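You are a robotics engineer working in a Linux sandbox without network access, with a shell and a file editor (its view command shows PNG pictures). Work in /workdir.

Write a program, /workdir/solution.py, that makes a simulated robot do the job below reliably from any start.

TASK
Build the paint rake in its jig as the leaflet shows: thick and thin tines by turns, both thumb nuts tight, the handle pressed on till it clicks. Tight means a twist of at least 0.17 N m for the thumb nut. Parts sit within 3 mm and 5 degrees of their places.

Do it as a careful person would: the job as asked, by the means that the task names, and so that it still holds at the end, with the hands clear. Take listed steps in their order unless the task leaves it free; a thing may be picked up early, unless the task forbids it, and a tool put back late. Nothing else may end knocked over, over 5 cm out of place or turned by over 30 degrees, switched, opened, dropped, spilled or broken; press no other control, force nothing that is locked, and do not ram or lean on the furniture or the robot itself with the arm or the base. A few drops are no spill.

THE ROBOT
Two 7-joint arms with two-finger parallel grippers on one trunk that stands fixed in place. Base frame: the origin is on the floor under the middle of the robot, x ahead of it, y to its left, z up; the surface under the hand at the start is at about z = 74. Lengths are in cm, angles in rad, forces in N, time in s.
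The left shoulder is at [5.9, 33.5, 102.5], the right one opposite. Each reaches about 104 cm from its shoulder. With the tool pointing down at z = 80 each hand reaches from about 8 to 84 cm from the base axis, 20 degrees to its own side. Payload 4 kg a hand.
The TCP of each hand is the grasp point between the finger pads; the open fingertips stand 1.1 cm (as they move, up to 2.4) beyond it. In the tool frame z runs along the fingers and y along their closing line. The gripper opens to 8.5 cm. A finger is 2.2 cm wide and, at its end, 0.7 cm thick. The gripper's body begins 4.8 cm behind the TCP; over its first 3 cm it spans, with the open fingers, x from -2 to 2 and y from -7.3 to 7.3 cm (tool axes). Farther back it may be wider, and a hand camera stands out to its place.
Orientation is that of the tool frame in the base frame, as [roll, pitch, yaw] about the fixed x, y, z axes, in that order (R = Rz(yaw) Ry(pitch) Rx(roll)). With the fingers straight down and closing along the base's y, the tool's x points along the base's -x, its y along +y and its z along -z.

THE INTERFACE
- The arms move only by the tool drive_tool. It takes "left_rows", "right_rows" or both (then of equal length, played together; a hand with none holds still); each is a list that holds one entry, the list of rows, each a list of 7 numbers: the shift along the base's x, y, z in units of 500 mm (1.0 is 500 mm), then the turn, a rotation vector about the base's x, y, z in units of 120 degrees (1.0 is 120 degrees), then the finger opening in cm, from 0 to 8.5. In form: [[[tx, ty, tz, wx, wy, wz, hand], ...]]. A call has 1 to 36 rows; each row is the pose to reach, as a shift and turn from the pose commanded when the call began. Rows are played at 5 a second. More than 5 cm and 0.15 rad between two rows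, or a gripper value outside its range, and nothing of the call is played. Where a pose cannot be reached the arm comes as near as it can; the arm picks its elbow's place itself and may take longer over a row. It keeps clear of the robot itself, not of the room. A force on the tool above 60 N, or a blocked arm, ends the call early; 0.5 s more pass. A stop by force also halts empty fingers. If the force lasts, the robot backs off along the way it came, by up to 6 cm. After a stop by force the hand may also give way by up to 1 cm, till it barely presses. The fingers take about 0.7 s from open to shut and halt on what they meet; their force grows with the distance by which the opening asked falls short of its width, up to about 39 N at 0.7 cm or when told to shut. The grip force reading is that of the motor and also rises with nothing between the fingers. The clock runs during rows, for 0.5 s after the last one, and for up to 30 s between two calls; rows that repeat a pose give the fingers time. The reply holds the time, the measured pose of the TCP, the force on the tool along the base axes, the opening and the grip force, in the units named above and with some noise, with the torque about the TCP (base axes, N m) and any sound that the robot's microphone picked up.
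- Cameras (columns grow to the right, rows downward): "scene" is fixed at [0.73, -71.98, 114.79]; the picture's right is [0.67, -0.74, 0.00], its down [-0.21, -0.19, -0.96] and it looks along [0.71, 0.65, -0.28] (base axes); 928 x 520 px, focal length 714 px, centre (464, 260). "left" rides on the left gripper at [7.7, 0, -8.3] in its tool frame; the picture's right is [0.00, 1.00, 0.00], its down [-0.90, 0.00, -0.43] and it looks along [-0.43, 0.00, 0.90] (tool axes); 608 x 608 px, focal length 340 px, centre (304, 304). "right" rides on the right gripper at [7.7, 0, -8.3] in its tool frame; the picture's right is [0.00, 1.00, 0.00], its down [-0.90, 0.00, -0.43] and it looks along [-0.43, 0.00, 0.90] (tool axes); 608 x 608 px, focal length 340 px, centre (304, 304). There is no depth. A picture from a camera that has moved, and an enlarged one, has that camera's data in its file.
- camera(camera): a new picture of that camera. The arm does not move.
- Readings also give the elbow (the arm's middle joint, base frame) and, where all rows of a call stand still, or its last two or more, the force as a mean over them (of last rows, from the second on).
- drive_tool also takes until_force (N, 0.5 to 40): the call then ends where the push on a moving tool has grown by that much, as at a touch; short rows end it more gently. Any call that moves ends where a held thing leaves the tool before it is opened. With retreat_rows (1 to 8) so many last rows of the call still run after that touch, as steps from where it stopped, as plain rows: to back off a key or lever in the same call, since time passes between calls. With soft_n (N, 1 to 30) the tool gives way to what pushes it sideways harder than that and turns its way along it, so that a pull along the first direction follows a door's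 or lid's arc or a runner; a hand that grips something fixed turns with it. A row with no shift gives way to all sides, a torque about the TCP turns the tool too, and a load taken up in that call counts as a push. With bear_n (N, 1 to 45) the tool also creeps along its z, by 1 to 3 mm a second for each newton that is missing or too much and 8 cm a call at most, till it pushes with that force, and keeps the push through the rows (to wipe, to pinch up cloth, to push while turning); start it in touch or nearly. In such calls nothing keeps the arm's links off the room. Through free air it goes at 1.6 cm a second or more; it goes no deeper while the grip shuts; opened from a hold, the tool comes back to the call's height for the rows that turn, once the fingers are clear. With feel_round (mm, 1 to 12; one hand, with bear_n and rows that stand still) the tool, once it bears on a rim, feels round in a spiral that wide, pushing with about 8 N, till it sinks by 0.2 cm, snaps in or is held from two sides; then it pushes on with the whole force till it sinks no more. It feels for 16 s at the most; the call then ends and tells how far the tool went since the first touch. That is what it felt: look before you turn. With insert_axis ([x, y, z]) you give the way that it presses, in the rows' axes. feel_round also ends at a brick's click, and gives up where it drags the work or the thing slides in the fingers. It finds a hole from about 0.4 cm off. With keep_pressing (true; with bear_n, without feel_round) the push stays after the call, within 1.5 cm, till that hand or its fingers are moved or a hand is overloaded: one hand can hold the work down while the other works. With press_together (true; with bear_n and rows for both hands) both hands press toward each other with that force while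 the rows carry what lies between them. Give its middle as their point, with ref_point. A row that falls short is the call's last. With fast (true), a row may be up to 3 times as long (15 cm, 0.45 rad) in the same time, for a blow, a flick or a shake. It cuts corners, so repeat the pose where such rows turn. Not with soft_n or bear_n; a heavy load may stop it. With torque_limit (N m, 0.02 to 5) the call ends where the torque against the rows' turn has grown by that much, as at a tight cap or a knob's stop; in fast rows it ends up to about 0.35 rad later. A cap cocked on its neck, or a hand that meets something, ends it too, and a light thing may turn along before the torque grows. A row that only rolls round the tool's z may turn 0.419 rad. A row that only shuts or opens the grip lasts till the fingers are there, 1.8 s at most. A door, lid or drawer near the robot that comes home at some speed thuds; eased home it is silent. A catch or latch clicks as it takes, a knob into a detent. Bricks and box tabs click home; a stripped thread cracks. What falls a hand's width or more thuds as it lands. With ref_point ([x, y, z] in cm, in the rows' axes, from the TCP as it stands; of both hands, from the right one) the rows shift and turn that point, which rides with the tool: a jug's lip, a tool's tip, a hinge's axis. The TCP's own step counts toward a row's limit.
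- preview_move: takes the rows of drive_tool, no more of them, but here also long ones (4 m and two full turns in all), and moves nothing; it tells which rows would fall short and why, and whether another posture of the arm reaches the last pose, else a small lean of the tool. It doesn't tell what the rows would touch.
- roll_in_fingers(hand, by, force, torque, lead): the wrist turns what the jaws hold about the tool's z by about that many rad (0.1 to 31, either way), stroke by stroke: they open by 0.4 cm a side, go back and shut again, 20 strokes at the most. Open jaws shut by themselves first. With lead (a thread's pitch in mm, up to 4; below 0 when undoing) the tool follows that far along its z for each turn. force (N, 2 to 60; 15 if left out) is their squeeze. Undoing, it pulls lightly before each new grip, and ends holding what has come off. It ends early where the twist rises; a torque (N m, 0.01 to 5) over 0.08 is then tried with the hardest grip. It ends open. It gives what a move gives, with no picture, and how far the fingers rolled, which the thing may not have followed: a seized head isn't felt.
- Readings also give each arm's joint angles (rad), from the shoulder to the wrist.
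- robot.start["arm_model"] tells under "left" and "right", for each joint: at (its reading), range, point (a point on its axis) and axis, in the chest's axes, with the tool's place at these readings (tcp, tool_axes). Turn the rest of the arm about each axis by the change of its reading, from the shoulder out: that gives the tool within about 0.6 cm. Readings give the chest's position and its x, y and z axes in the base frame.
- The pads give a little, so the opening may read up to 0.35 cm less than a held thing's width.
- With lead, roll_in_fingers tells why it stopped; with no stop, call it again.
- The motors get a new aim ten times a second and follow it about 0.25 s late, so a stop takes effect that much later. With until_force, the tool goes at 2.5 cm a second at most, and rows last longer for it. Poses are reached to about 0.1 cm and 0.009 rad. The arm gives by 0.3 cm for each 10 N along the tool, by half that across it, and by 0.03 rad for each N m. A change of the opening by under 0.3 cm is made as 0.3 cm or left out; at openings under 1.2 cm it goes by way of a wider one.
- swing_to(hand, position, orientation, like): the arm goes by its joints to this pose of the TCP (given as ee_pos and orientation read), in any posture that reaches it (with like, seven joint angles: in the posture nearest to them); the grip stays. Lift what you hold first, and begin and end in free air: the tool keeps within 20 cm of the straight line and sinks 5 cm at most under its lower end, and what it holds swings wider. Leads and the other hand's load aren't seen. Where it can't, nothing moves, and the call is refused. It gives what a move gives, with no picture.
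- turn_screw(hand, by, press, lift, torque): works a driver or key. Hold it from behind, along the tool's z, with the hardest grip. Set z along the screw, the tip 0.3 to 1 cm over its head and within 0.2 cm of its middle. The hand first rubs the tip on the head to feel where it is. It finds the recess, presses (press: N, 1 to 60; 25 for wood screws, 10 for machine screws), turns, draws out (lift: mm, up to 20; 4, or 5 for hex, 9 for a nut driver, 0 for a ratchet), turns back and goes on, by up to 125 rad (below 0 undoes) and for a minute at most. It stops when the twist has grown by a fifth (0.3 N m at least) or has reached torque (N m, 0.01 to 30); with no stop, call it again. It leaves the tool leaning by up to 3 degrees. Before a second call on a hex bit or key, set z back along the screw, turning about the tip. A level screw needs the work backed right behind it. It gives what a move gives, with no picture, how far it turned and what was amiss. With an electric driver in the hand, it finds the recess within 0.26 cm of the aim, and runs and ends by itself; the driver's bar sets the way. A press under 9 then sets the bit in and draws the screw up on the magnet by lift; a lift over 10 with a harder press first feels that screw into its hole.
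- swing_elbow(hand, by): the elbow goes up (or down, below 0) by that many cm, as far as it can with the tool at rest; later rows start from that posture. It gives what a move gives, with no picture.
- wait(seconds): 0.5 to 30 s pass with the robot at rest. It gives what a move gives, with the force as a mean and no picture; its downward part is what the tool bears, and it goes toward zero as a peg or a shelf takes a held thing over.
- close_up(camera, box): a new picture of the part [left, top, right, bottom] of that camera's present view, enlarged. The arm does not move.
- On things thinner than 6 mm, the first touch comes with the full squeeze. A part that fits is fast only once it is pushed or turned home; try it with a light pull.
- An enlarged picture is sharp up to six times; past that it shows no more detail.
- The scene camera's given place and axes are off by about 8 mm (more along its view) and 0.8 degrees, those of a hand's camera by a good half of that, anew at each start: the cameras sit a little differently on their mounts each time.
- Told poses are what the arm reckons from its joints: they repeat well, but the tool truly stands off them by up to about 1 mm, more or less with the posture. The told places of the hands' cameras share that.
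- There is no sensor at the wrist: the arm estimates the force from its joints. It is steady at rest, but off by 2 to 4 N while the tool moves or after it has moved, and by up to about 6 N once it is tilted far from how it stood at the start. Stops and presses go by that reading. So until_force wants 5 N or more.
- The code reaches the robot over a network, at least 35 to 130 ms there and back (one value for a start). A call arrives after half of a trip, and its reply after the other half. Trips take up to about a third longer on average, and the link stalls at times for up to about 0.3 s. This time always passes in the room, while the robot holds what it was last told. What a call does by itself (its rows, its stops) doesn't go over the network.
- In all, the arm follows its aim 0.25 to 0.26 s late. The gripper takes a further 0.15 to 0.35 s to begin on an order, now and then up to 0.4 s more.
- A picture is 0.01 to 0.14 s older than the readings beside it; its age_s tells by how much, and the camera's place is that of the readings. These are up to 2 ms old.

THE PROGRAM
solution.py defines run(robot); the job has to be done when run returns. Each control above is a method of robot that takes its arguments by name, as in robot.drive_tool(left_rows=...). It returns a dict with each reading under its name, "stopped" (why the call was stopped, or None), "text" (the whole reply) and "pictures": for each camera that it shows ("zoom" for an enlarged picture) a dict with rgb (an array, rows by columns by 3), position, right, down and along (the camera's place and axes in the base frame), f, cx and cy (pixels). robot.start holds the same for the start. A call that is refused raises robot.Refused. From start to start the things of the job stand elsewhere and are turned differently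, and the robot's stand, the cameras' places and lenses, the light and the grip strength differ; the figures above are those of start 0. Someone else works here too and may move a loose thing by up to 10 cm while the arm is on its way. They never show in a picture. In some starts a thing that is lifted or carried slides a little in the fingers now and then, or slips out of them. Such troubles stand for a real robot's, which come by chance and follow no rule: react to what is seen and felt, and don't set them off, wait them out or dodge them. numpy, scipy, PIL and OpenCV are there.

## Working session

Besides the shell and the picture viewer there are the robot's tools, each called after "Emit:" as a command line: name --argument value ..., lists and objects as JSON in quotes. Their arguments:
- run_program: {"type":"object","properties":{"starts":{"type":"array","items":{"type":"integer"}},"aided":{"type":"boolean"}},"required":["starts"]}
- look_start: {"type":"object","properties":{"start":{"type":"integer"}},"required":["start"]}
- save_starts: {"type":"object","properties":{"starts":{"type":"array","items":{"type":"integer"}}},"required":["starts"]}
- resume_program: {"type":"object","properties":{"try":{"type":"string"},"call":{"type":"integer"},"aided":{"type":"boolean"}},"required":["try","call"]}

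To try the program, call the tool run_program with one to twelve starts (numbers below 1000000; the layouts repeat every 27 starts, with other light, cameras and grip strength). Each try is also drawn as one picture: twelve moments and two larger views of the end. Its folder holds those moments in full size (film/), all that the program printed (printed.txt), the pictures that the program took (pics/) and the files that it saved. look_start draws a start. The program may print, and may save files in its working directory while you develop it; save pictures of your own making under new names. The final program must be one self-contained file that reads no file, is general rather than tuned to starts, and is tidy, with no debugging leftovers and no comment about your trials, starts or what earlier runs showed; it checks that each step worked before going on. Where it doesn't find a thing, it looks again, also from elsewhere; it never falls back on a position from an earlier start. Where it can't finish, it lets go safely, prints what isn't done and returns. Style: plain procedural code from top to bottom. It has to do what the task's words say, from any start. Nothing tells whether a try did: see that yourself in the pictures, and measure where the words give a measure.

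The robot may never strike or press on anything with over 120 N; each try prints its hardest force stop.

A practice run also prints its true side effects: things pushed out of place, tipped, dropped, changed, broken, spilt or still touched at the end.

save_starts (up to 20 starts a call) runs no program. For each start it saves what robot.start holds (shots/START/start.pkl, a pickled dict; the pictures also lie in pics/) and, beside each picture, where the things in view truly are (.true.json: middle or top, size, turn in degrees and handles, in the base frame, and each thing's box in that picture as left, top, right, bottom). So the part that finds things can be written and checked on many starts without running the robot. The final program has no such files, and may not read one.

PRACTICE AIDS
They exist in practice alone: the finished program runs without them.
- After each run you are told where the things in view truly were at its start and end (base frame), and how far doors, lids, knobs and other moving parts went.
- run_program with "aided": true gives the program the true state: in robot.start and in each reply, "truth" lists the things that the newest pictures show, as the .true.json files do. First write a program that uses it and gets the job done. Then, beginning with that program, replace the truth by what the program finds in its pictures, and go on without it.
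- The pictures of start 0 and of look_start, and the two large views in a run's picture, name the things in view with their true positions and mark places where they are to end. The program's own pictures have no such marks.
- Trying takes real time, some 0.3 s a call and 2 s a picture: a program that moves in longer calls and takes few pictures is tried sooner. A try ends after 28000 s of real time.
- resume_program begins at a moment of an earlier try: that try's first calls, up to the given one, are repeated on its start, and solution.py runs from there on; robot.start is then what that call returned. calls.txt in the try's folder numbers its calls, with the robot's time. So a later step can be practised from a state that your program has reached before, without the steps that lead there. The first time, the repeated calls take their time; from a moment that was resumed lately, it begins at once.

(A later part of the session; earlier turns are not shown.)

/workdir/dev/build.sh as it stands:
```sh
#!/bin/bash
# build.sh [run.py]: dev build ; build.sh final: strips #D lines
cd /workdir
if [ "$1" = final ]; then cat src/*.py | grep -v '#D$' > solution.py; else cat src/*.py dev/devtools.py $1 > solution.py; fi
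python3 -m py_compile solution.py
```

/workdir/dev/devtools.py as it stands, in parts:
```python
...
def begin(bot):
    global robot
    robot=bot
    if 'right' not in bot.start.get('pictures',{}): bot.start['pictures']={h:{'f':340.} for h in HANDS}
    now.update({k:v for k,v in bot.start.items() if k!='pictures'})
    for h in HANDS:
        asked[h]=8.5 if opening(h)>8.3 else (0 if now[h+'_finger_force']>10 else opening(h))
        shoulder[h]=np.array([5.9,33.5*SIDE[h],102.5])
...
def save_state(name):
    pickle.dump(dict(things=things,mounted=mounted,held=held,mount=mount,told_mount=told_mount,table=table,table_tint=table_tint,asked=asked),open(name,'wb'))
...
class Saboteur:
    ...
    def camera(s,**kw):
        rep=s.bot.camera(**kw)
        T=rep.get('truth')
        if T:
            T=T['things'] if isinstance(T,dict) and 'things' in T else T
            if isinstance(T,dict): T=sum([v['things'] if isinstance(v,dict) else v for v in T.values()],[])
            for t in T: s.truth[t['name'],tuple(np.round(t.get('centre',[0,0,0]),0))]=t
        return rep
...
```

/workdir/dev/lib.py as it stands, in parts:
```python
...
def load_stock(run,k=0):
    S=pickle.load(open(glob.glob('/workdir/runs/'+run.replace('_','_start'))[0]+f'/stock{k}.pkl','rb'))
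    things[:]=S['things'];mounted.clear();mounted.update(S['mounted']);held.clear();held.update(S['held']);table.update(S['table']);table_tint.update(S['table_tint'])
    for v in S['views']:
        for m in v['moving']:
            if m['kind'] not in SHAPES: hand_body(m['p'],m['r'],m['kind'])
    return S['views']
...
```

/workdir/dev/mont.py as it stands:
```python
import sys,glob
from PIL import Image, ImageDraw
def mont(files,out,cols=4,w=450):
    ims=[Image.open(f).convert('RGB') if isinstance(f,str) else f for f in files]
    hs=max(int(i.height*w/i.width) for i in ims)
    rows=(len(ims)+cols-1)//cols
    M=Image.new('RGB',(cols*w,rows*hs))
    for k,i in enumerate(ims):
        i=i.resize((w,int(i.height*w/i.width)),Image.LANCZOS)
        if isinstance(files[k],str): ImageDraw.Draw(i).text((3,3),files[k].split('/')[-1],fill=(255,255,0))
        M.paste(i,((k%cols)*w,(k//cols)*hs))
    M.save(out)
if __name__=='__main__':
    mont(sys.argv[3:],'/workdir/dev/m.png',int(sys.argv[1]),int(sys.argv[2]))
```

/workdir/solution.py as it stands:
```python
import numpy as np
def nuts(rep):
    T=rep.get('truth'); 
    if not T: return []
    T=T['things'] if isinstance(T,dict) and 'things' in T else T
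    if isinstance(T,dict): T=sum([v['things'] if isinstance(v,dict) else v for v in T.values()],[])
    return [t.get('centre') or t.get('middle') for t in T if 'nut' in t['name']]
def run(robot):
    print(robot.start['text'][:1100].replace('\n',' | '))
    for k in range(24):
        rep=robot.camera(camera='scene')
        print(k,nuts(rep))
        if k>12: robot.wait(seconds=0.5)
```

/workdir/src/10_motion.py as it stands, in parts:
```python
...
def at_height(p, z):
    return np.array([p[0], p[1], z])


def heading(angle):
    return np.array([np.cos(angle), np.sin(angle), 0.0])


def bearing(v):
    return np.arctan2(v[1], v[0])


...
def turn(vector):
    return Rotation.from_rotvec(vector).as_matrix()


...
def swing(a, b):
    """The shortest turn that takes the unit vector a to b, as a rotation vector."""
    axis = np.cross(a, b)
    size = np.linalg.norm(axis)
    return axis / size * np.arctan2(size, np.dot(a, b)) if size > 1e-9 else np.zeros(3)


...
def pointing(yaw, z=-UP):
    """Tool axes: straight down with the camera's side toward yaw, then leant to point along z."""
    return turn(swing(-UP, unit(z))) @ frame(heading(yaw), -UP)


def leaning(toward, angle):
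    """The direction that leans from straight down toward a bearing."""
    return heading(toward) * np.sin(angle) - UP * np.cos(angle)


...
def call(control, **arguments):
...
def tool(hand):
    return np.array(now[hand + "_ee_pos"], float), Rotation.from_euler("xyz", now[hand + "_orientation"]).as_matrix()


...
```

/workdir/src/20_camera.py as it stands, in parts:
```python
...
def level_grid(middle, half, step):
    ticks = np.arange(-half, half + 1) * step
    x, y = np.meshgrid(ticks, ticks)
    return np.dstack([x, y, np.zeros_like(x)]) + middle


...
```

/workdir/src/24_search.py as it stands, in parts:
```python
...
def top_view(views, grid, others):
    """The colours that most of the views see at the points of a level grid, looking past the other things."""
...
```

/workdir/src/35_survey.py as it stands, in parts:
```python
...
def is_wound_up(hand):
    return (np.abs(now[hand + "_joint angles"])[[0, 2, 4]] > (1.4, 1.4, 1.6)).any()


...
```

```bash
cd /workdir; cat > dev/r3.py <<'E'
real_run=run
MAX_MISHAPS=9
def run(bot):
    real_run(bot); save_state('state.pkl')
E
dev/build.sh dev/r3.py; cat dev/lib.py | head -70; cat dev/d4.py
```

```text
import glob,pickle,json,sys,time
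sys.path.insert(0,'/workdir/dev')
for f in sorted(glob.glob('/workdir/src/*.py')): exec(compile(open(f).read(),f,'exec'))
from PIL import Image
from mont import mont
np.set_printoptions(precision=2,suppress=True,linewidth=200)
for h in HANDS: shoulder[h]=np.array([5.9,33.5*SIDE[h],102.5])
KIND={'rake jig':'jig','rake spine':'spine','clamp bar':'clamp','thumb nut':'nut','rake handle':'handle','thick tine':'thick','thin tine':'thin'}
def truth(s):
    out=[]
    for t in json.load(open(f'/workdir/shots/{s%27}/pics/000_scene.true.json'))['things']:
        if t['name'] in KIND: out.append(dict(kind=KIND[t['name']],c=np.array(t['centre']),yaw=np.radians(t['yaw']),tilt=t['tilt']))
    return out
CEN={'jig':3.3,'spine':2.25,'clamp':1.2,'nut':.6,'handle':3.9,'thick':-1.5,'thin':-1.5}
def draw(view,things,pad=25,size=450,gain=1.5,others=()):
    P=np.vstack([visible_edges(t,view,[o for o in list(things)+list(others) if o is not t])[0] for t in things])
    if len(P)<4: return None
    uv=project(view,P); c=(uv.min(0)+uv.max(0))/2; h=np.ptp(uv,axis=0).max()/2+pad; s=size/2/h
    M=np.array([[s,0,size/2-s*c[0]],[0,s,size/2-s*c[1]]])
    im=np.clip(cv2.warpAffine(view['rgb'],M,(size,size),flags=cv2.INTER_CUBIC).astype(float)*gain,0,255).astype(np.uint8)
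    for q in (uv-c)*s+size/2: cv2.circle(im,(int(q[0]*16),int(q[1]*16)),14,(0,255,0),-1,cv2.LINE_AA,4)
    return Image.fromarray(im)
SURV={0:'008_start0',**{s:f'009_start{s}' for s in (2,5,6,16,17,19,22,23)}}
def survey_views(s):
    S=pickle.load(open(f'/workdir/runs/{SURV[s]}/survey.pkl','rb')); return [dict(v,moving=[]) for v in S['right']+S['left']]
CAL0={'right':np.array([-0.1544,0.354,0.3127,-0.0017,-0.0088,-0.0044]),'left':np.array([-0.045,0.09,0.356,-0.0008,-0.006,0.0005])}
def log_views(run):
    out=[]
    for l in pickle.load(open(f'/workdir/runs/{run}/log.pkl','rb')):
        h=l['hand']
        if h=='scene': out.append(None);continue
        now[h+'_ee_pos']=l['pose'][0];now[h+'_orientation']=Rotation.from_matrix(l['pose'][1]).as_euler('xyz');now[h+'_opening']=l.get('gap',8.5)
        mount[h]=CAL0[h];out.append(as_view(h,l['pic']))
    return out
def load_stock(run,k=0):
    S=pickle.load(open(glob.glob('/workdir/runs/'+run.replace('_','_start'))[0]+f'/stock{k}.pkl','rb'))
    things[:]=S['things'];mounted.clear();mounted.update(S['mounted']);held.clear();held.update(S['held']);table.update(S['table']);table_tint.update(S['table_tint'])
    for v in S['views']:
        for m in v['moving']:
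            if m['kind'] not in SHAPES: hand_body(m['p'],m['r'],m['kind'])
    return S['views']
def dump_views(*v): pass
def look_closer(kind,target,radius): print('   closer',kind,target,radius); return []
def log(*a): pass
def note(*a): pass
def load_drop(s):
    run=f'/workdir/runs/024_start{s}'; k=len(glob.glob(run+'/stock*.pkl'))-1
    views=load_stock(f'024_{s}',k)
    T=[dict(kind=KIND[t['name']],c=np.array(t['centre']),yaw=np.radians(t['yaw']),tilt=t['tilt']) for t in pickle.load(open(run+'/truth.pkl','rb')) if t['name'] in KIND]
    U=[]
    for t in T:
        if not any(u['kind']==t['kind'] and np.linalg.norm(u['c']-t['c'])<0.5 for u in U): U.append(t)
    return views,U
def crops(views,c,n=3,half=4.5,size=200):
    out=[]
    vs=[v for v in views if in_sight(v,c[None],0.5)[0]]
    for v in sorted(vs,key=lambda v:np.linalg.norm(v['at']-c))[:n]:
        uv=project(v,c); h=half*v['f']/depth_of(v,c); s=size/2/h
        out.append(Image.fromarray(cv2.warpAffine(v['rgb'],np.array([[s,0,size/2-s*uv[0]],[0,s,size/2-s*uv[1]]]),(size,size),flags=cv2.INTER_CUBIC)))
    return out+[Image.new('RGB',(size,size))]*(n-len(out))
exec(open('/workdir/dev/lib.py').read())
DEBUG=len(sys.argv)>2
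def report(T,brief=True):
    left=[t for t in things if t['kind'] in MIDDLE]; line=[]
    for t in T:
        if t['kind']=='jig': continue
        m=min([x for x in left if x['kind']==t['kind']],key=lambda x:np.linalg.norm(place_of(x,UP*CEN[x['kind']])-t['c']),default=None)
        d=None if m is None else place_of(m,UP*CEN[m['kind']])-t['c']
        if m is None or np.linalg.norm(d)>1.5: print('  MISSED',t['kind'],t['c'],t['tilt']); continue
        left[:]=[x for x in left if x is not m]
        tilt=np.degrees(np.arccos(np.clip(m['r'][2,2],-1,1)))
        if min(abs(tilt-t['tilt']),abs(180-tilt-t['tilt']) if t['kind']=='nut' else 99)>12: print('  TILT',t['kind'],t['c'],d,t['tilt'],round(tilt),'s%.2f'%m['score'])
        line.append('%s %.2f'%(t['kind'][:4],m['score']))
    for x in left: print('  FALSE',x['kind'],x['p'],round(x['score'],2))
    print('  ',' '.join(line),[t['kind'] for t in things if t['kind'] not in MIDDLE])
if __name__=='__main__':
  for run in sys.argv[1].split(','):
    s=int(run.split('_')[1])
    views=load_stock(run,0); things[:]=[]
    t0=time.time(); take_stock(views); print(run,'time %.0f'%(time.time()-t0))
    report(truth(s))
```

Emit:
run_program --starts '[60]'

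```text
start 60: the program ran to its end; ended at 1471 s after 823 calls; force stops 0; side effects: none; picture: runs/038_start60/film.png
truly, at the start (base frame, cm): rake jig middle [66.3, 1.9, 77.3], turned -2.0 degrees; rake spine middle [60.1, -33.1, 76.9], turned -79.0 degrees; thick tine middle [67.5, 16.4, 77.6], turned -90.0 degrees; thin tine middle [72.5, 29.6, 77.6], turned -90.0 degrees; thick tine middle [67.5, 29.6, 77.6], turned -90.0 degrees; thin tine middle [72.5, 20.8, 77.6], turned -90.0 degrees; thick tine middle [72.5, 25.2, 77.6], turned -90.0 degrees; thin tine middle [67.5, 20.8, 77.6], turned -90.0 degrees; thick tine middle [67.5, 25.2, 77.6], turned -90.0 degrees; clamp bar middle [71.7, -44.2, 76.1], turned -87.0 degrees; thumb nut middle [74.9, -26.1, 75.5], turned 156.0 degrees; thumb nut middle [81.8, -33.6, 75.3], turned -38.0 degrees; rake handle middle [82.4, -42.4, 75.9], turned 48.0 degrees; parts board middle [70.5, 23.0, 76.5], turned -90.0 degrees; parts board middle [71.4, -37.1, 74.4], turned -88.0 degrees
truly, at the end (base frame, cm): rake jig middle [65.9, 2.0, 77.3], turned -2.0 degrees; rake spine middle [65.8, 2.0, 82.0], turned 178.0 degrees; thick tine middle [73.0, 1.7, 79.7], turned -4.0 degrees; thin tine middle [61.0, 2.2, 79.7], turned -101.0 degrees; thick tine middle [58.7, 2.3, 79.7], turned -50.0 degrees; thin tine middle [65.8, 2.0, 79.7], turned -47.0 degrees; thick tine middle [68.2, 1.9, 79.7], turned -47.0 degrees; thin tine middle [70.6, 1.8, 79.7], turned -49.0 degrees; thick tine middle [63.4, 2.1, 79.7], turned -53.0 degrees; clamp bar middle [65.8, 2.0, 83.4], turned 178.0 degrees; thumb nut middle [76.0, 1.6, 83.8], turned 138.0 degrees; thumb nut middle [55.7, 2.4, 83.8], turned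 -164.0 degrees; rake handle middle [65.8, 2.0, 87.1], turned -91.0 degrees; parts board middle [71.3, -37.1, 74.4], turned -88.0 degrees; paint-stained t-shirt middle [76.0, 48.5, 79.4], its own corners (two of the hem, then the upper outer ends) [[78.1, 57.8, 74.2], [77.7, 54.2, 74.1], [68.2, 58.3, 76.1], [74.4, 58.0, 74.2]], the middle of its top edge [76.2, 43.6, 83.9], 12% lying open; parts board middle [70.5, 23.1, 76.5], turned -90.0 degrees
t190 ('thick', -7.2) the thick slipped out of the fingers
t452 ('thin', 4.8) the thin slipped out of the fingers
t690 (-10.2,) the nut slipped out of the fingers
The rake is built.
```

```bash
cd /workdir; grep -n -E "MISHAP|until_force': 6|leant" runs/038_start60/log.txt | cut -c1-230; cat > dev/e1.py <<'E'
exec(open('/workdir/dev/lib.py').read())
from PIL import ImageDraw
ims=[]
for run in sys.argv[1:]:
    views=load_stock(run,0)
    grid=level_grid(np.array([55,0,table['z']]),60,1.0)
    c=top_view(views,grid,[])
    im=np.clip(np.dstack([128+c[...,0]*500,128+c[...,1]*500,128+c[...,2]*100]),0,255).astype(np.uint8)
    im=Image.fromarray(im).resize((363,363),Image.NEAREST); d=ImageDraw.Draw(im)
    for x in (30,40,50): d.line([((x+5)*3,0),((x+5)*3,8)],fill=(255,255,0))
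    d.rectangle([(36+5)*3,(60-24)*3,(48+5)*3,(60+24)*3],outline=(255,255,0)); d.text((2,2),run,fill=(255,255,255))
    ims.append(im)
mont(ims,'/workdir/dev/m.png',4,363)
E
ls -d runs/03[12]* | sed 's/runs.//; s/start//' | tr '\n' ' '; python3 dev/e1.py 038_60 031_74 031_72 031_58 032_49 032_50 032_51 032_52 032_53 032_61 032_63 032_64
```

```text
67:MISHAP t190 the thick slipped out of the fingers
168:MISHAP t452 the thin slipped out of the fingers
230:MISHAP t690 the nut slipped out of the fingers
270:  call drive_tool {'until_force': 6} t 947.0 right [34.89  8.03 76.71] F [ 2.1 -4.5  0.2] op 2.42 stopped in row 14 (right hand): the force on the tool change ["stopped in row 14 (right hand): the force on the tool changed by 
031_56 031_58 031_72 031_74 032_49 032_50 032_51 032_52 032_53 032_61 032_63 032_64 
```

View /workdir/dev/m.png

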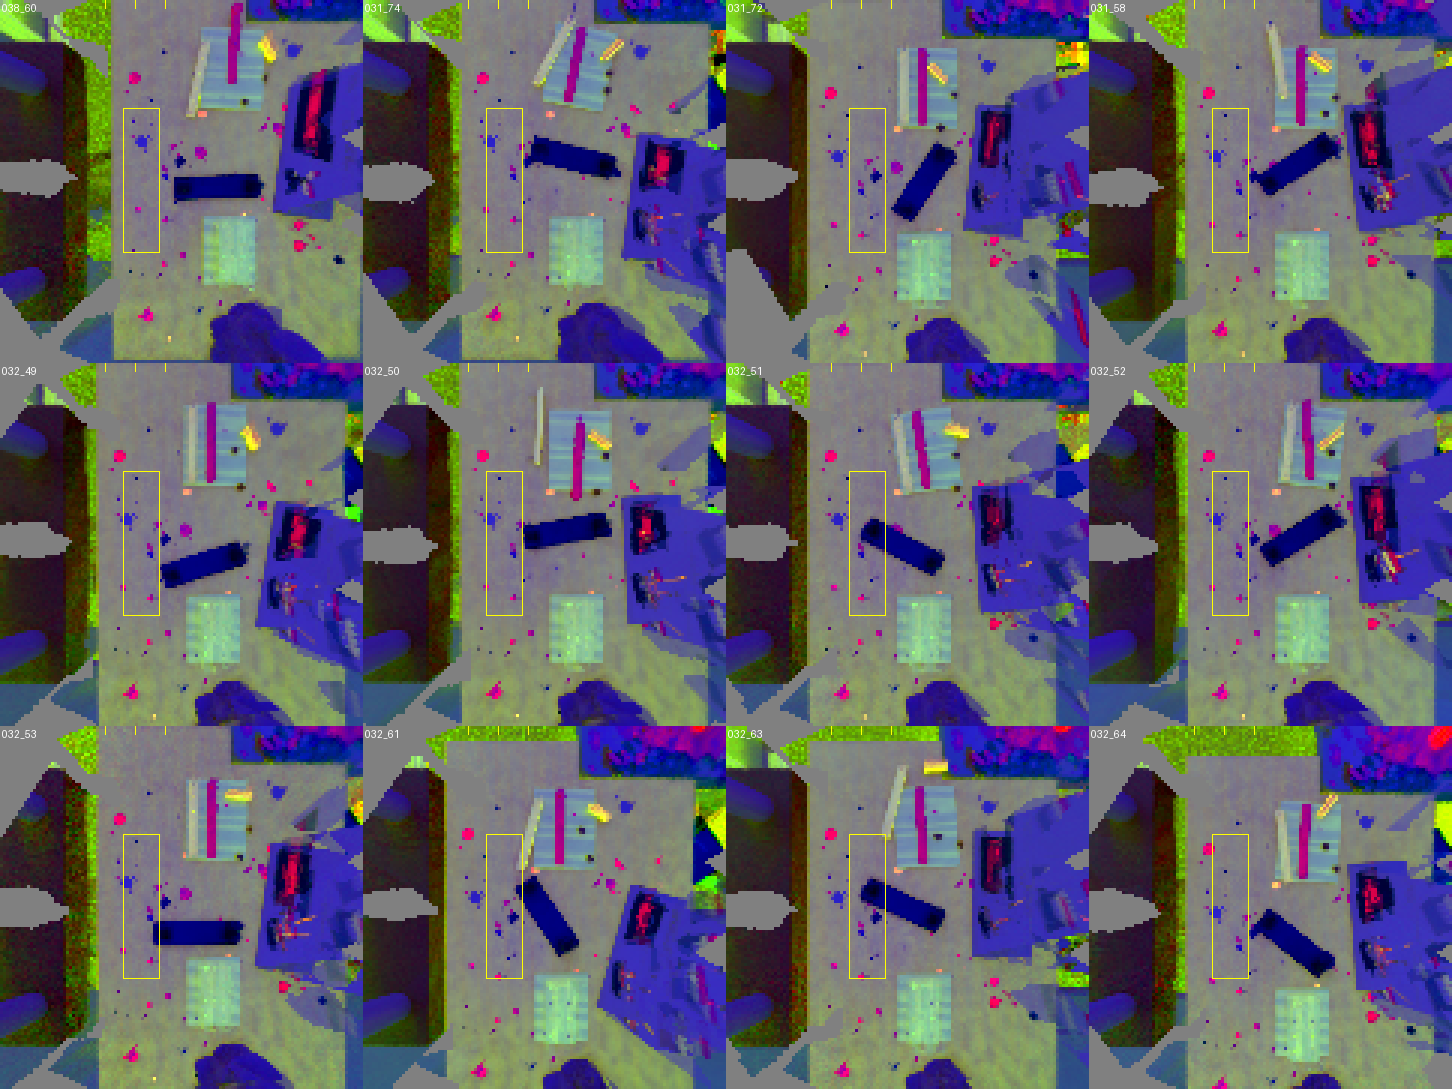

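```bash
cd /workdir; cat > solution.py <<'E'
import numpy as np
def nuts(rep):
    T=rep.get('truth'); 
    if not T: return []
    T=T['things'] if isinstance(T,dict) and 'things' in T else T
    if isinstance(T,dict): T=sum([v['things'] if isinstance(v,dict) else v for v in T.values()],[])
    return [t.get('centre') or t.get('middle') for t in T if 'nut' in t['name']]
def run(robot):
    print([l for l in robot.start['text'].split('\n') if not l.startswith(('left','chest'))])
    for k in range(6):
        rep=robot.camera(camera='scene')
        print(k,nuts(rep))
E
cp solution.py dev/peek.py; grep -n -B3 -A1 "MISHAP" runs/038_start60/log.txt | cut -c1-200 | grep -E "call|hold"; for t in 190 452 690; do awk -v t=$t '$2>t-9 && $2<=t' runs/038_start60/elbow.txt | cut -c1-60; echo; done
```

```text
66-  call drive_tool {'until_force': 8} t 189.7 left [61.26  2.25 85.21] F [ 0.6  0.2 -1.5] op 0.0 stopped in row 16 (left hand): the held thing left the tool; ['stopped in row 16 (left hand): the hel
165-  call drive_tool {'until_force': 10} t 444.7 left [72.56 29.65 81.7 ] F [ 0.3  0.6 -1.4] op 2.8  []
166-t448 hold thin p [72.57 29.65 84.11] d [ 0.   -0.01 -0.  ] rot [-0.39  0.91 -0.01] s0.79 n76 #59
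167-  call drive_tool {} t 452.3 left [42.86  3.38 91.27] F [ 0.1 -0.9 -1.7] op 0.0 stopped in row 9 (left hand): the held thing left the tool;  ['heard: thud', 'stopped in row 9 (left hand): the held
169-  call swing_elbow {'hand': 'left', 'by': 4.402942928347684} t 488.5 left [ 60.77  31.45 101.19] F [ 0.1  0.2 -1.4] op 8.5  []
227-  call drive_tool {'until_force': 10} t 683.7 right [ 74.81 -26.05  77.44] F [ 1.5 -0.3 -0.2] op 3.99  []
228-t688 hold nut p [ 74.85 -25.92  77.93] d [ 0.03 -0.03 -0.01] rot [-0.17 -0.19 -0.  ] s0.86 n85 #82
229-  call drive_tool {} t 690.1 right [59.19 -2.8  90.36] F [-0.5  2.  -2.5] op 0.0 stopped in row 8 (right hand): the held thing left the tool; ['heard: thud', 'stopped in row 8 (right hand): the he
drive 183 left [54.  3. 91.] z [-0. -0. -1.] elbow [ 31.  20
drive 184 left [61.  2. 88.] z [ 0. -0. -1.] elbow [ 36.  19
drive 185 left [61.  2. 88.] z [ 0. -0. -1.] elbow [ 36.  18
drive 186 left [61.  2. 88.] z [-0. -0. -1.] elbow [ 36.  19
drive 190 left [61.  2. 85.] z [-0. -0. -1.] elbow [ 37.  18

drive 445 left [73. 30. 82.] z [ 0.  0. -1.] elbow [ 43.  35
drive 446 left [73. 30. 82.] z [ 0.  0. -1.] elbow [ 43.  35
drive 447 left [73. 30. 82.] z [ 0.  0. -1.] elbow [ 43.  35
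drive 448 left [73. 30. 87.] z [ 0.  0. -1.] elbow [ 42.  35
drive 450 left [65. 30. 91.] z [ 0.  0. -1.] elbow [ 35.  37
drive 452 left [43.  3. 91.] z [ 0. -0. -1.] elbow [ 24.  22

drive 682 right [ 75. -26.  80.] z [-0.  0. -1.] elbow [ 45.
drive 684 right [ 75. -26.  77.] z [-0.  0. -1.] elbow [ 45.
drive 684 right [ 75. -26.  78.] z [ 0.  0. -1.] elbow [ 45.
drive 686 right [ 75. -26.  78.] z [ 0.  0. -1.] elbow [ 45.
drive 687 right [ 75. -26.  78.] z [ 0.  0. -1.] elbow [ 45.
drive 688 right [ 75. -26.  81.] z [ 0.  0. -1.] elbow [ 45.
drive 690 right [59. -3. 90.] z [ 0.  0. -1.] elbow [ 35. -2
```

Emit:
resume_program --try "035_start60" --call 393 --aided true

```text
start 60: the program ran to its end; ended at 600 s after 6 calls; force stops 0; side effects: rk nut2 is still touched; picture: runs/039_start60/film.png
truly, at the start (base frame, cm): rake jig middle [66.3, 1.9, 77.3], turned -2.0 degrees; rake spine middle [60.1, -33.1, 76.9], turned -79.0 degrees; thick tine middle [67.5, 16.4, 77.6], turned -90.0 degrees; thin tine middle [72.5, 29.6, 77.6], turned -90.0 degrees; thick tine middle [67.5, 29.6, 77.6], turned -90.0 degrees; thin tine middle [72.5, 20.8, 77.6], turned -90.0 degrees; thick tine middle [72.5, 25.2, 77.6], turned -90.0 degrees; thin tine middle [67.5, 20.8, 77.6], turned -90.0 degrees; thick tine middle [67.5, 25.2, 77.6], turned -90.0 degrees; clamp bar middle [71.7, -44.2, 76.1], turned -87.0 degrees; thumb nut middle [74.9, -26.1, 75.5], turned 156.0 degrees; thumb nut middle [81.8, -33.6, 75.3], turned -38.0 degrees; rake handle middle [82.4, -42.4, 75.9], turned 48.0 degrees; parts board middle [70.5, 23.0, 76.5], turned -90.0 degrees; parts board middle [71.4, -37.1, 74.4], turned -88.0 degrees
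truly, at the end (base frame, cm): rake jig middle [54.3, 2.5, 77.3], turned -2.0 degrees; rake spine middle [54.3, 2.5, 82.0], turned 178.0 degrees; thick tine middle [61.5, 2.2, 79.7], turned -47.0 degrees; thin tine middle [49.5, 2.6, 79.7], turned -46.0 degrees; thick tine middle [47.1, 2.7, 79.7], turned -51.0 degrees; thin tine middle [54.3, 2.5, 79.7], turned -49.0 degrees; thick tine middle [56.7, 2.4, 79.7], turned -49.0 degrees; thin tine middle [59.1, 2.3, 79.7], turned -48.0 degrees; thick tine middle [51.9, 2.6, 79.7], turned -37.0 degrees; clamp bar middle [54.3, 2.5, 83.4], turned 178.0 degrees; thumb nut middle [64.5, 2.2, 83.9], turned -30.0 degrees; thumb nut middle [34.6, 7.9, 92.4], turned -35.0 degrees; rake handle middle [82.6, -42.7, 75.8], turned -7.0 degrees; parts board middle [70.4, 23.0, 76.5], turned -90.0 degrees; paint-stained t-shirt middle [76.0, 48.5, 79.4], its own corners (two of the hem, then the upper outer ends) [[78.1, 57.8, 74.2], [77.7, 54.2, 74.1], [68.2, 58.3, 76.1], [74.4, 58.0, 74.2]], the middle of its top edge [76.2, 43.6, 83.9], 12% lying open
['t: 599.7', 'right_ee_pos: [33.31, 7.94, 94.28]', 'right_orientation: [-3.14, -0.598, -0.002]', 'right_ft_force: [1.9, -3.0, -3.2]', 'right_moment: [0.49, 0.01, 0.37]', 'right_opening: 2.42', 'right_finger_force: 22.2', 'right_joint angles: [1.745, 0.489, 0.588, 1.848, 0.461, 0.723, -1.567]', 'right_elbow: [3.1, -13.08, 139.5]', "right joints allow a turn about the tool's z of: [1.222, -5.061]"]
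0 [[64.5, 2.2, 83.9], [34.5, 7.9, 92.4]]
1 [[64.5, 2.2, 83.9], [34.5, 7.9, 92.4]]
2 [[64.5, 2.2, 83.9], [34.6, 7.9, 92.4]]
3 [[64.5, 2.2, 83.9], [34.6, 7.9, 92.4]]
4 [[64.5, 2.2, 83.9], [34.6, 7.9, 92.4]]
5 [[64.5, 2.2, 83.9], [34.6, 7.9, 92.4]]
```

```bash
cd /workdir; cat > dev/seq.py <<'E'
import sys,glob,json,numpy as np
run=glob.glob('/workdir/runs/'+sys.argv[1].replace('_','_start'))[0]
L=[l.split() for l in open(run+'/calls.txt')]
P=sorted(glob.glob(run+'/pics/*.json'),key=lambda p:int(p.split('/')[-1].split('_')[0]))
n=sum(l[-1] in('camera','close_up') for l in L); P=P[len(P)-n:]
k=0;last=0;s=''
for l in L:
    t=float(l[1]); 
    if l[-1] in('camera','close_up'):
        j=json.load(open(P[k]));k+=1
        if float(sys.argv[2])<=t<=float(sys.argv[3]): print(s,'|',l[0],t,P[k-1].split('/')[-1][:-5],np.round(j['position']),np.round(j['along'],1)) if l[-1]=='close_up' or len(s.split())>2 else None
        s=''
    else: s+=' %s%.1f'%('' if l[-1]=='drive_tool' else l[-1],t-last)
    last=t
E
python3 dev/seq.py 035_60 650 1520 | cut -c1-150
```

```text
 1.9 24.7 | 435 684.1 479_zoom [ 83. -43. 100.] [-0.3  0.  -1. ]
 2.2 | 437 686.4 482_zoom [ 79. -50.  98.] [-0.1  0.1 -1. ]
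 3.0 | 439 689.5 484_zoom [ 77. -42.  99.] [-0.  0. -1.]
 2.9 | 441 692.5 486_zoom [ 81. -35.  99.] [-0.1 -0.1 -1. ]
 2.2 | 443 694.8 488_zoom [ 83. -43. 100.] [-0.3  0.  -1. ]
 1.0 2.0 3.2 5.0 | 448 706.1 493_zoom [ 84. -53.  98.] [-0.1  0.  -1. ]
 2.3 | 450 708.4 495_zoom [ 80. -59.  97.] [ 0.   0.1 -1. ]
 3.0 | 452 711.5 497_zoom [ 82. -52.  98.] [-0.  0. -1.]
 2.3 | 454 713.9 499_zoom [ 84. -45.  97.] [-0.  -0.1 -1. ]
 2.2 | 456 716.2 501_zoom [ 84. -53.  98.] [-0.1  0.  -1. ]
 1.8 1.3 3.6 6.8 | 461 729.8 507_zoom [ 78. -54.  99.] [-0.3  0.1 -0.9]
 2.2 | 463 732.1 509_zoom [ 74. -61.  98.] [-0.1  0.2 -1. ]
 2.4 | 465 734.6 511_zoom [ 71. -52.  98.] [-0.  0. -1.]
 2.3 | 467 737.0 513_zoom [ 78. -46.  98.] [-0.2 -0.1 -1. ]
 swing_elbow1.8 2.4 | 470 741.3 516_zoom [ 78. -54.  99.] [-0.3  0.1 -0.9]
 1.0 1.2 3.4 6.5 | 475 753.5 521_zoom [81. 51. 99.] [-0.2 -0.1 -1. ]
 2.4 | 477 756.0 523_zoom [80. 43. 98.] [-0.1  0.1 -1. ]
 3.0 | 479 759.0 525_zoom [77. 50. 98.] [-0. -0. -1.]
 1.7 1.1 1.0 4.1 2.0 | 485 769.0 532_right [ 52. -27. 110.] [ 0.3 -0.3 -0.9]
 1.8 19.5 | 523 840.3 571_zoom [ 83. -43. 100.] [-0.3  0.  -1. ]
 3.0 | 525 843.4 573_zoom [ 79. -50.  98.] [-0.1  0.1 -1. ]
 2.2 | 527 845.7 576_zoom [ 77. -42.  99.] [-0.  0. -1.]
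 3.0 | 529 848.7 578_zoom [ 81. -35.  98.] [-0.1 -0.1 -1. ]
 3.0 | 531 851.8 580_zoom [ 83. -43. 100.] [-0.3  0.  -1. ]
 1.2 1.3 3.2 3.7 | 536 861.3 585_zoom [ 85.  15. 104.] [-0.1  0.  -1. ]
 2.3 | 538 863.7 587_zoom [ 80.   9. 102.] [ 0.2  0.1 -1. ]
 3.0 | 540 866.8 589_zoom [ 85.  15. 104.] [-0.  0. -1.]
 2.3 | 542 869.1 591_zoom [ 84.  23. 102.] [ 0.1 -0.2 -1. ]
 swing_elbow2.1 2.2 | 545 873.5 594_zoom [ 85.  15. 104.] [-0.  0. -1.]
 1.0 2.0 3.2 7.0 | 550 886.8 599_zoom [ 82. -38.  99.] [-0.3  0.  -1. ]
 3.0 | 552 889.9 601_zoom [ 79. -45.  98.] [-0.1  0.1 -1. ]
 3.0 | 554 893.0 604_zoom [ 76. -37.  98.] [-0.  0. -1.]
 2.9 | 556 896.0 606_zoom [ 80. -30.  98.] [-0.1 -0.1 -1. ]
 2.2 | 558 898.3 608_zoom [ 82. -38.  99.] [-0.3  0.  -1. ]
 1.8 1.9 3.2 6.6 | 563 911.9 613_zoom [91. 21. 92.] [ 0.4 -0.2 -0.9]
 1.0 1.7 3.0 3.2 | 568 920.9 618_zoom [ 61. -15. 100.] [-0.4 -0.1 -0.9]
 3.0 | 570 924.0 620_zoom [ 63. -22.  98.] [-0.4  0.  -0.9]
 2.2 | 572 926.3 622_zoom [ 52. -18.  99.] [-0. -0. -1.]
 2.4 | 574 928.8 624_zoom [59. -8. 98.] [-0.3 -0.2 -0.9]
 2.4 | 576 931.3 626_zoom [ 68. -13.  98.] [-0.6 -0.2 -0.7]
 1.0 1.3 2.8 7.4 | 581 943.9 632_right [ 58. -27. 109.] [ 0.3 -0.3 -0.9]
 2.0 14.5 | 619 1012.5 671_zoom [ 88.  14. 104.] [ 0.1 -0.  -1. ]
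 3.0 | 621 1015.6 673_zoom [ 81.   6. 106.] [ 0.3  0.1 -1. ]
 3.0 | 623 1018.7 675_zoom [ 87.  14. 104.] [ 0.1 -0.  -1. ]
 2.2 | 625 1021.0 677_zoom [ 87.  22. 101.] [ 0.3 -0.2 -0.9]
 2.3 | 627 1023.4 679_zoom [ 87.  14. 104.] [ 0.1 -0.  -1. ]
 1.2 1.9 3.4 4.4 | 632 1034.4 684_zoom [68. 53. 99.] [-0.4 -0.1 -0.9]
 2.3 | 634 1036.8 686_zoom [70. 46. 97.] [-0.4  0.  -0.9]
 2.9 | 636 1039.8 688_zoom [59. 50. 98.] [-0. -0. -1.]
 1.6 1.0 0.9 3.6 2.0 | 642 1049.0 695_right [ 55. -27. 109.] [ 0.3 -0.3 -0.9]
 1.8 13.3 | 680 1118.1 734_zoom [ 36.  40. 103.] [-0.4 -0.1 -0.9]
 2.5 | 682 1120.7 736_zoom [36. 33. 97.] [-0.4  0.  -0.9]
 4.5 1.0 0.9 swing_to4.7 0.8 2.2 | 689 1134.9 743_right [ 52. -27. 110.] [ 0.3 -0.3 -0.9]
 1.8 17.7 | 727 1205.0 782_zoom [ 85.  15. 107.] [ 0.  0. -1.]
 3.0 | 729 1208.1 784_zoom [ 82.   8. 100.] [ 0.2  0.1 -1. ]
 2.3 | 731 1210.5 786_zoom [ 85.  15. 107.] [ 0.  0. -1.]
 2.9 | 733 1213.5 788_zoom [ 85.  22. 100.] [ 0.2 -0.2 -1. ]
 2.2 | 735 1215.8 790_zoom [ 85.  15. 107.] [-0. -0. -1.]
 4.0 4.9 | 738 1224.8 793_zoom [ 84. -53.  99.] [-0.1  0.  -1. ]
 2.3 | 740 1227.2 796_zoom [ 80. -60.  97.] [ 0.1  0.1 -1. ]
 3.0 | 742 1230.3 798_zoom [ 82. -53.  98.] [-0.  0. -1.]
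 3.0 | 744 1233.3 800_zoom [ 84. -45.  97.] [-0.  -0.1 -1. ]
 swing_elbow2.2 3.0 | 747 1238.6 803_zoom [ 84. -53.  98.] [-0.1  0.  -1. ]
 1.0 1.3 3.6 6.9 | 752 1251.5 808_zoom [90. 22. 93.] [ 0.4 -0.2 -0.9]
 1.1 1.6 2.8 3.2 | 757 1260.2 813_zoom [ 61. -15. 100.] [-0.4 -0.1 -0.9]
 2.3 | 759 1262.6 815_zoom [ 63. -22.  99.] [-0.4  0.  -0.9]
 2.9 | 761 1265.6 817_zoom [ 52. -18.  99.] [-0. -0. -1.]
 2.2 | 763 1267.9 819_zoom [59. -8. 99.] [-0.3 -0.2 -0.9]
 2.5 | 765 1270.5 821_zoom [ 68. -13.  97.] [-0.6 -0.2 -0.7]
 1.0 1.2 2.8 7.4 | 770 1283.0 826_right [ 58. -27. 110.] [ 0.3 -0.3 -0.9]
 2.7 14.4 | 808 1351.9 865_zoom [68. 53. 98.] [-0.4 -0.1 -0.9]
 2.2 | 810 1354.2 867_zoom [70. 46. 97.] [-0.4  0.  -0.9]
 3.0 | 812 1357.2 869_zoom [59. 50. 98.] [-0. -0. -1.]
 1.6 1.1 1.0 3.4 2.0 | 818 1366.4 876_right [ 55. -27. 109.] [ 0.3 -0.3 -0.9]
 1.8 26.6 | 856 1446.3 915_zoom [ 82. -43. 100.] [-0.3  0.  -1. ]
 2.2 | 858 1448.6 917_zoom [ 79. -50.  99.] [-0.1  0.1 -1. ]
 2.4 | 860 1451.1 919_zoom [ 77. -42.  99.] [-0.  0. -1.]
 2.3 | 862 1453.5 921_zoom [ 81. -35.  98.] [-0.1 -0.1 -1. ]
 2.3 | 864 1455.9 923_zoom [ 82. -43. 100.] [-0.3  0.  -1. ]
 1.0 1.4 3.2 4.3 | 869 1465.8 928_zoom [90. 21. 93.] [ 0.4 -0.2 -0.9]
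 1.2 1.7 3.0 3.9 | 874 1475.7 933_zoom [ 82. -58.  99.] [-0.2  0.1 -1. ]
 2.2 | 876 1478.0 935_zoom [ 77. -63.  97.] [ 0.1  0.1 -1. ]
 2.4 | 878 1480.5 937_zoom [ 79. -56.  98.] [-0.  0. -1.]
 2.3 | 880 1482.9 939_zoom [ 81. -49.  97.] [-0.  -0.1 -1. ]
 swing_elbow2.3 2.2 | 883 1487.5 942_zoom [ 82. -58.  99.] [-0.2  0.1 -1. ]
 1.0 1.3 3.6 5.6 | 888 1499.1 947_zoom [ 61. -15. 100.] [-0.4 -0.1 -0.9]
 2.2 | 890 1501.4 949_zoom [ 63. -22.  99.] [-0.4  0.  -0.9]
 2.2 | 892 1503.7 951_zoom [ 52. -18.  99.] [-0. -0. -1.]
 2.4 | 894 1506.2 953_zoom [59. -8. 98.] [-0.3 -0.2 -0.9]
 2.4 | 896 1508.7 955_zoom [ 68. -13.  98.] [-0.6 -0.2 -0.7]
```

```bash
cd /workdir; awk '{j=$0; sub(/.*tw /,"",j); print NR": "$0}' runs/034_start59/elbow.txt | awk '$3>725 && $3<800' | cut -c1-150 | sed 's/  */ /g' | head -50; grep -n -E "swing" runs/034_start59/calls.txt | head; echo; grep -n -i -E "swing_to" runs/028_start40/calls.txt | head -5
```

```text
331: drive 726 left [37. -4. 80.] z [-0. -0. -1.] elbow [ 34. 20. 131.] sw 29 tw 0.87 [ 0.5 0.8 -0.7 1.7 -2.5 -0.9 1.7]
332: drive 727 left [38. -4. 80.] z [ 0. -0. -1.] elbow [ 34. 20. 131.] sw 29 tw 0.87 [ 0.5 0.8 -0.7 1.7 -2.5 -0.9 1.7]
333: drive 728 left [38. -4. 79.] z [-0. 0. -1.] elbow [ 35. 20. 130.] sw 29 tw 0.87 [ 0.5 0.9 -0.7 1.7 -2.5 -0.8 1.7]
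334: drive 729 left [38. -4. 78.] z [ 0. -0. -1.] elbow [ 35. 20. 130.] sw 29 tw 0.87 [ 0.5 0.9 -0.7 1.7 -2.5 -0.8 1.7]
335: drive 730 left [38. -4. 77.] z [-0. 0. -1.] elbow [ 35. 18. 129.] sw 28 tw 0.87 [ 0.5 0.9 -0.6 1.7 -2.5 -0.8 1.7]
336: drive 731 left [38. -4. 77.] z [-0. -0. -1.] elbow [ 35. 19. 129.] sw 28 tw 0.87 [ 0.5 0.9 -0.6 1.7 -2.5 -0.8 1.7]
337: drive 732 left [38. -4. 77.] z [-0. 0. -1.] elbow [ 35. 18. 129.] sw 28 tw 0.87 [ 0.5 0.9 -0.6 1.7 -2.5 -0.8 1.7]
338: drive 733 left [38. -4. 77.] z [ 0. 0. -1.] elbow [ 35. 18. 129.] sw 28 tw 0.88 [ 0.5 0.9 -0.6 1.7 -2.4 -0.8 1.7]
339: drive 734 left [38. -4. 77.] z [ 0. 0. -1.] elbow [ 35. 18. 129.] sw 28 tw 0.88 [ 0.5 0.9 -0.6 1.7 -2.4 -0.8 1.7]
340: drive 735 left [38. -4. 82.] z [ 0. 0. -1.] elbow [ 34. 20. 132.] sw 29 tw 0.88 [ 0.5 0.8 -0.7 1.7 -2.5 -0.9 1.7]
341: drive 736 left [38. -4. 87.] z [ 0. 0. -1.] elbow [ 32. 22. 134.] sw 29 tw 0.88 [ 0.4 0.7 -0.7 1.6 -2.6 -1. 1.8]
342: drive 738 left [38. -4. 99.] z [ 0. 0. -1.] elbow [ 28. 25. 138.] sw 29 tw 0.88 [ 0.4 0.6 -0.8 1.4 -2.7 -1.3 1.9]
343: drive 741 left [ 41. 31. 102.] z [ 0. -0. -1.] elbow [ 34. 59. 120.] sw 98 tw -1.18 [-0.7 1.2 -2.1 1.8 -2.1 -2. 3.1]
344: swing 742 left [ 41. 31. 102.] z [ 0. -0. -1.] elbow [ 34. 59. 120.] sw 98 tw -1.19 [-0.7 1.2 -2.1 1.8 -2.1 -2. 3.1]
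345: drive 746 left [47. 8. 93.] z [ 0.1 -0.6 -0.8] elbow [ 35. 56. 123.] sw 71 tw 1.25 [-0.6 1.1 -1.6 2. -2. -0.8 0.9]
346: drive 748 left [48. 2. 90.] z [ 0.1 -0.7 -0.7] elbow [ 37. 52. 124.] sw 62 tw 1.90 [-0.5 1.1 -1.4 2. -2. -0.4 0.3]
347: drive 751 right [47. -6. 97.] z [ 0.1 0.7 -0.7] elbow [ 21. -34. 142.] sw 5 tw 0.52 [ 0. 0.4 -0.2 2. -1. 0.7 1.4]
348: drive 753 right [47. -4. 94.] z [ 0.1 0.7 -0.7] elbow [ 24. -33. 140.] sw 7 tw 0.44 [ 0. 0.5 -0.2 2. -1.1 0.6 1.5]
349: drive 754 right [47. -4. 94.] z [ 0.1 0.7 -0.7] elbow [ 25. -33. 140.] sw 7 tw 0.46 [ 0. 0.5 -0.2 2. -1.1 0.7 1.5]
350: drive 754 right [47. -3. 93.] z [ 0.1 0.7 -0.7] elbow [ 25. -33. 140.] sw 7 tw 0.44 [ 0. 0.5 -0.2 2. -1.1 0.6 1.5]
351: drive 756 right [48. -2. 92.] z [ 0.1 0.7 -0.7] elbow [ 27. -32. 139.] sw 8 tw 0.41 [ 0.1 0.5 -0.2 2. -1.2 0.6 1.6]
352: drive 757 right [48. -2. 92.] z [ 0.1 0.7 -0.7] elbow [ 27. -32. 139.] sw 8 tw 0.41 [ 0.1 0.5 -0.2 2. -1.2 0.6 1.6]
353: drive 758 right [48. -2. 92.] z [ 0.1 0.7 -0.7] elbow [ 27. -32. 139.] sw 8 tw 0.40 [ 0.1 0.5 -0.2 2. -1.2 0.6 1.6]
354: drive 759 left [48. 2. 90.] z [ 0.1 -0.7 -0.7] elbow [ 37. 52. 124.] sw 62 tw 1.90 [-0.5 1.1 -1.4 2. -2. -0.4 0.3]
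355: drive 761 left [47. 7. 95.] z [ 0.1 -0.7 -0.7] elbow [ 33. 57. 124.] sw 69 tw 1.77 [-0.7 1.1 -1.6 2. -2.2 -0.6 0.5]
356: drive 763 left [45. 7. 99.] z [ 0.1 -0.7 -0.7] elbow [ 32. 58. 124.] sw 73 tw 1.71 [-0.7 1. -1.7 2. -2.2 -0.7 0.5]
357: drive 764 left [46. 8. 99.] z [ 0.1 -0.7 -0.7] elbow [ 32. 58. 124.] sw 73 tw 1.69 [-0.7 1.1 -1.7 2. -2.2 -0.7 0.5]
358: swing 772 left [ 42. 40. 102.] z [-0. 0. -1.] elbow [ 13. 36. 144.] sw 2 tw -1.75 [-0.3 0.2 -0.1 1.8 0. 1.2 1.7]
359: drive 773 left [ 42. 40. 102.] z [ 0. -0. -1.] elbow [ 13. 36. 144.] sw 2 tw -1.76 [-0.3 0.2 -0.1 1.8 0. 1.2 1.7]
360: drive 774 right [48. -2. 92.] z [ 0.1 0.7 -0.7] elbow [ 27. -32. 139.] sw 8 tw 0.40 [ 0.1 0.5 -0.2 2. -1.2 0.6 1.6]
361: drive 777 right [37. 7. 92.] z [ 0. 0. -1.] elbow [ 12. -8. 136.] sw -26 tw -0.96 [ 1.4 0.7 0.7 1.5 -0.5 1.2 -0.6]
362: drive 778 right [37. 7. 91.] z [-0. -0. -1.] elbow [ 12. -8. 135.] sw -26 tw -0.96 [ 1.4 0.7 0.7 1.5 -0.5 1.2 -0.6]
363: drive 780 right [37. 7. 96.] z [-0. -0. -1.] elbow [ 12. -9. 137.] sw -26 tw -0.96 [ 1.4 0.6 0.8 1.4 -0.4 1.3 -0.6]
364: drive 781 right [37. 7. 99.] z [-0. -0. -1.] elbow [ 11. -10. 137.] sw -26 tw -0.96 [ 1.4 0.6 0.8 1.4 -0.4 1.3 -0.6]
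365: drive 784 right [ 42. -40. 102.] z [-0. 0. -1.] elbow [ 13. -36. 144.] sw 2 tw 1.75 [-0.3 0.2 -0.1 1.7 0. 1.2 1.7]
366: drive 786 right [ 64. -31. 101.] z [ 0. 0. -1.] elbow [ 33. -36. 135.] sw 12 tw 2.41 [-0.1 0.7 -0.3 1. 0.2 1.5 2.3]
367: drive 788 right [ 52. -17. 95.] z [ 0. -0. -1.] elbow [ 26. -28. 139.] sw 4 tw 1.23 [ 0.3 0.5 -0.1 1.5 0.1 1.1 1.2]
368: drive 790 right [ 52. -14. 101.] z [ 0.2 0.3 -0.9] elbow [ 19. -32. 142.] sw 3 tw 0.77 [ 0.1 0.3 -0.1 1.7 -0.3 0.9 0.9]
369: drive 792 right [ 55. -26. 100.] z [ 0.4 0. -0.9] elbow [ 16. -30. 143.] sw -3 tw -0.18 [ 0.4 0.2 0.2 1.8 0. 0.7 -0.2]
370: drive 795 right [ 54. -19. 93.] z [-0. -0. -1.] elbow [ 26. -22. 138.] sw -13 tw -1.35 [ 0.5 0.6 0.4 1.5 -0.2 1.1 -1.1]
371: drive 798 right [ 52. -17. 97.] z [ 0.3 0.2 -0.9] elbow [ 16. -25. 143.] sw -11 tw -2.22 [ 0.7 0.3 0.6 1.9 -0.4 0.7 -1.8]
367:367 526.7 s swing_elbow
418:418 607.2 s swing_elbow
477:477 709.7 s swing_elbow
501:501 741.7 s swing_elbow
518:518 771.6 s swing_to

683:683 1023.2 s swing_to
```

```bash
cd /workdir; cat > dev/r7.py <<'E'
def run(bot):
    begin(bot)
    hand='left'
    def tell(tag): print(tag,tool(hand)[0].round(0),tool(hand)[1][:,2].round(1),np.round(now[hand+'_joint angles'],1),np.round(now[hand+'_elbow']))
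    def attempt(tag,p,r):
        try:
            call("swing_to", hand=hand, position=p.tolist(), like=EASY_JOINTS, orientation=Rotation.from_matrix(r).as_euler("xyz").tolist())
            tell(tag+' ok'); return not is_wound_up(hand)
        except Mishap as m: print(tag,'refused')
    tell('start')
    p,r=tool(hand); out=bearing(p-shoulder[hand])
    if attempt('park',np.array([42,40,102.]),pointing(-np.pi/2)): return
    if attempt('same',p,r): return
    for lean in (0,0.4,0.8,1.2):
        q=at_height(p,102)+heading(out)*31*np.sin(lean)*0.5
        if attempt('lean %.1f'%lean,q,pointing(out,leaning(out,lean))): return
    for lean in (0.4,0.8):
        go(hand,p+heading(out)*12*lean,turn(swing(-UP,leaning(out,lean)))@r); tell('leant')
        if attempt('park',np.array([42,40,102.]),pointing(-np.pi/2)): return
E
dev/build.sh dev/r7.py
```

```text
(no output)
```

Emit:
resume_program --try "034_start59" --call 499

```text
start 59: the program ran to its end; ended at 742 s after 10 calls; force stops 0; side effects: rk tine7 is still touched; picture: runs/040_start59/film.png
truly, at the start (base frame, cm): rake jig middle [58.1, 6.1, 77.3], turned -3.0 degrees; rake spine middle [47.6, -33.9, 75.0], turned 83.0 degrees; thick tine middle [57.5, 21.4, 77.6], turned -90.0 degrees; thin tine middle [62.5, 34.6, 77.6], turned -90.0 degrees; thick tine middle [57.5, 34.6, 77.6], turned -90.0 degrees; thin tine middle [62.5, 25.8, 77.6], turned -90.0 degrees; thick tine middle [62.5, 30.2, 77.6], turned -90.0 degrees; thin tine middle [57.5, 25.8, 77.6], turned -90.0 degrees; thick tine middle [57.5, 30.2, 77.6], turned -90.0 degrees; clamp bar middle [60.9, -29.9, 76.1], turned -94.0 degrees; thumb nut middle [70.4, -18.1, 75.5], turned 15.0 degrees; thumb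 nut middle [67.7, -26.9, 75.5], turned -58.0 degrees; rake handle middle [72.1, -37.6, 76.1], turned -2.0 degrees; parts board middle [60.5, 28.0, 76.5], turned -90.0 degrees; parts board middle [62.6, -30.1, 74.4], turned -94.0 degrees; leaflet middle [87.9, -8.1, 87.3], turned -89.0 degrees
truly, at the end (base frame, cm): rake jig middle [51.0, 6.5, 77.3], turned -2.0 degrees; rake spine middle [50.9, 4.2, 80.8], turned -2.0 degrees; thick tine middle [58.2, 4.7, 81.0], turned 15.0 degrees; thin tine middle [62.5, 34.6, 77.6], turned -90.0 degrees; thick tine middle [48.6, 5.8, 81.2], turned 16.0 degrees; thin tine middle [62.5, 25.8, 77.6], turned -90.0 degrees; thick tine middle [53.4, 5.4, 81.2], turned 16.0 degrees; thin tine middle [57.5, 25.8, 77.6], turned -90.0 degrees; thick tine middle [44.7, -12.4, 97.4], turned 70.0 degrees; clamp bar middle [60.9, -29.9, 76.1], turned -94.0 degrees; thumb nut middle [70.4, -18.1, 75.5], turned 15.0 degrees; thumb nut middle [67.7, -26.9, 75.5], turned -58.0 degrees; rake handle middle [72.1, -37.6, 76.1], turned -2.0 degrees; parts board middle [62.6, -30.1, 74.4], turned -94.0 degrees
start [38. -4. 99.] [ 0.  0. -1.] [ 0.4  0.6 -0.8  1.4 -2.7 -1.3  1.9] [ 28.  25. 137.]
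park refused
same refused
lean 0.0 refused
lean 0.4 refused
lean 0.8 refused
lean 1.2 refused
leant [41. -8. 99.] [ 0.3 -0.3 -0.9] [ 0.3  0.5 -0.8  1.7 -2.6 -0.8  1.8] [ 24.  29. 140.]
park refused
leant [ 44. -11.  99.] [ 0.5 -0.5 -0.7] [ 0.9  0.3  0.1  2.  -1.9  0.   1.1] [ 15.  23. 142.]
park refused
```

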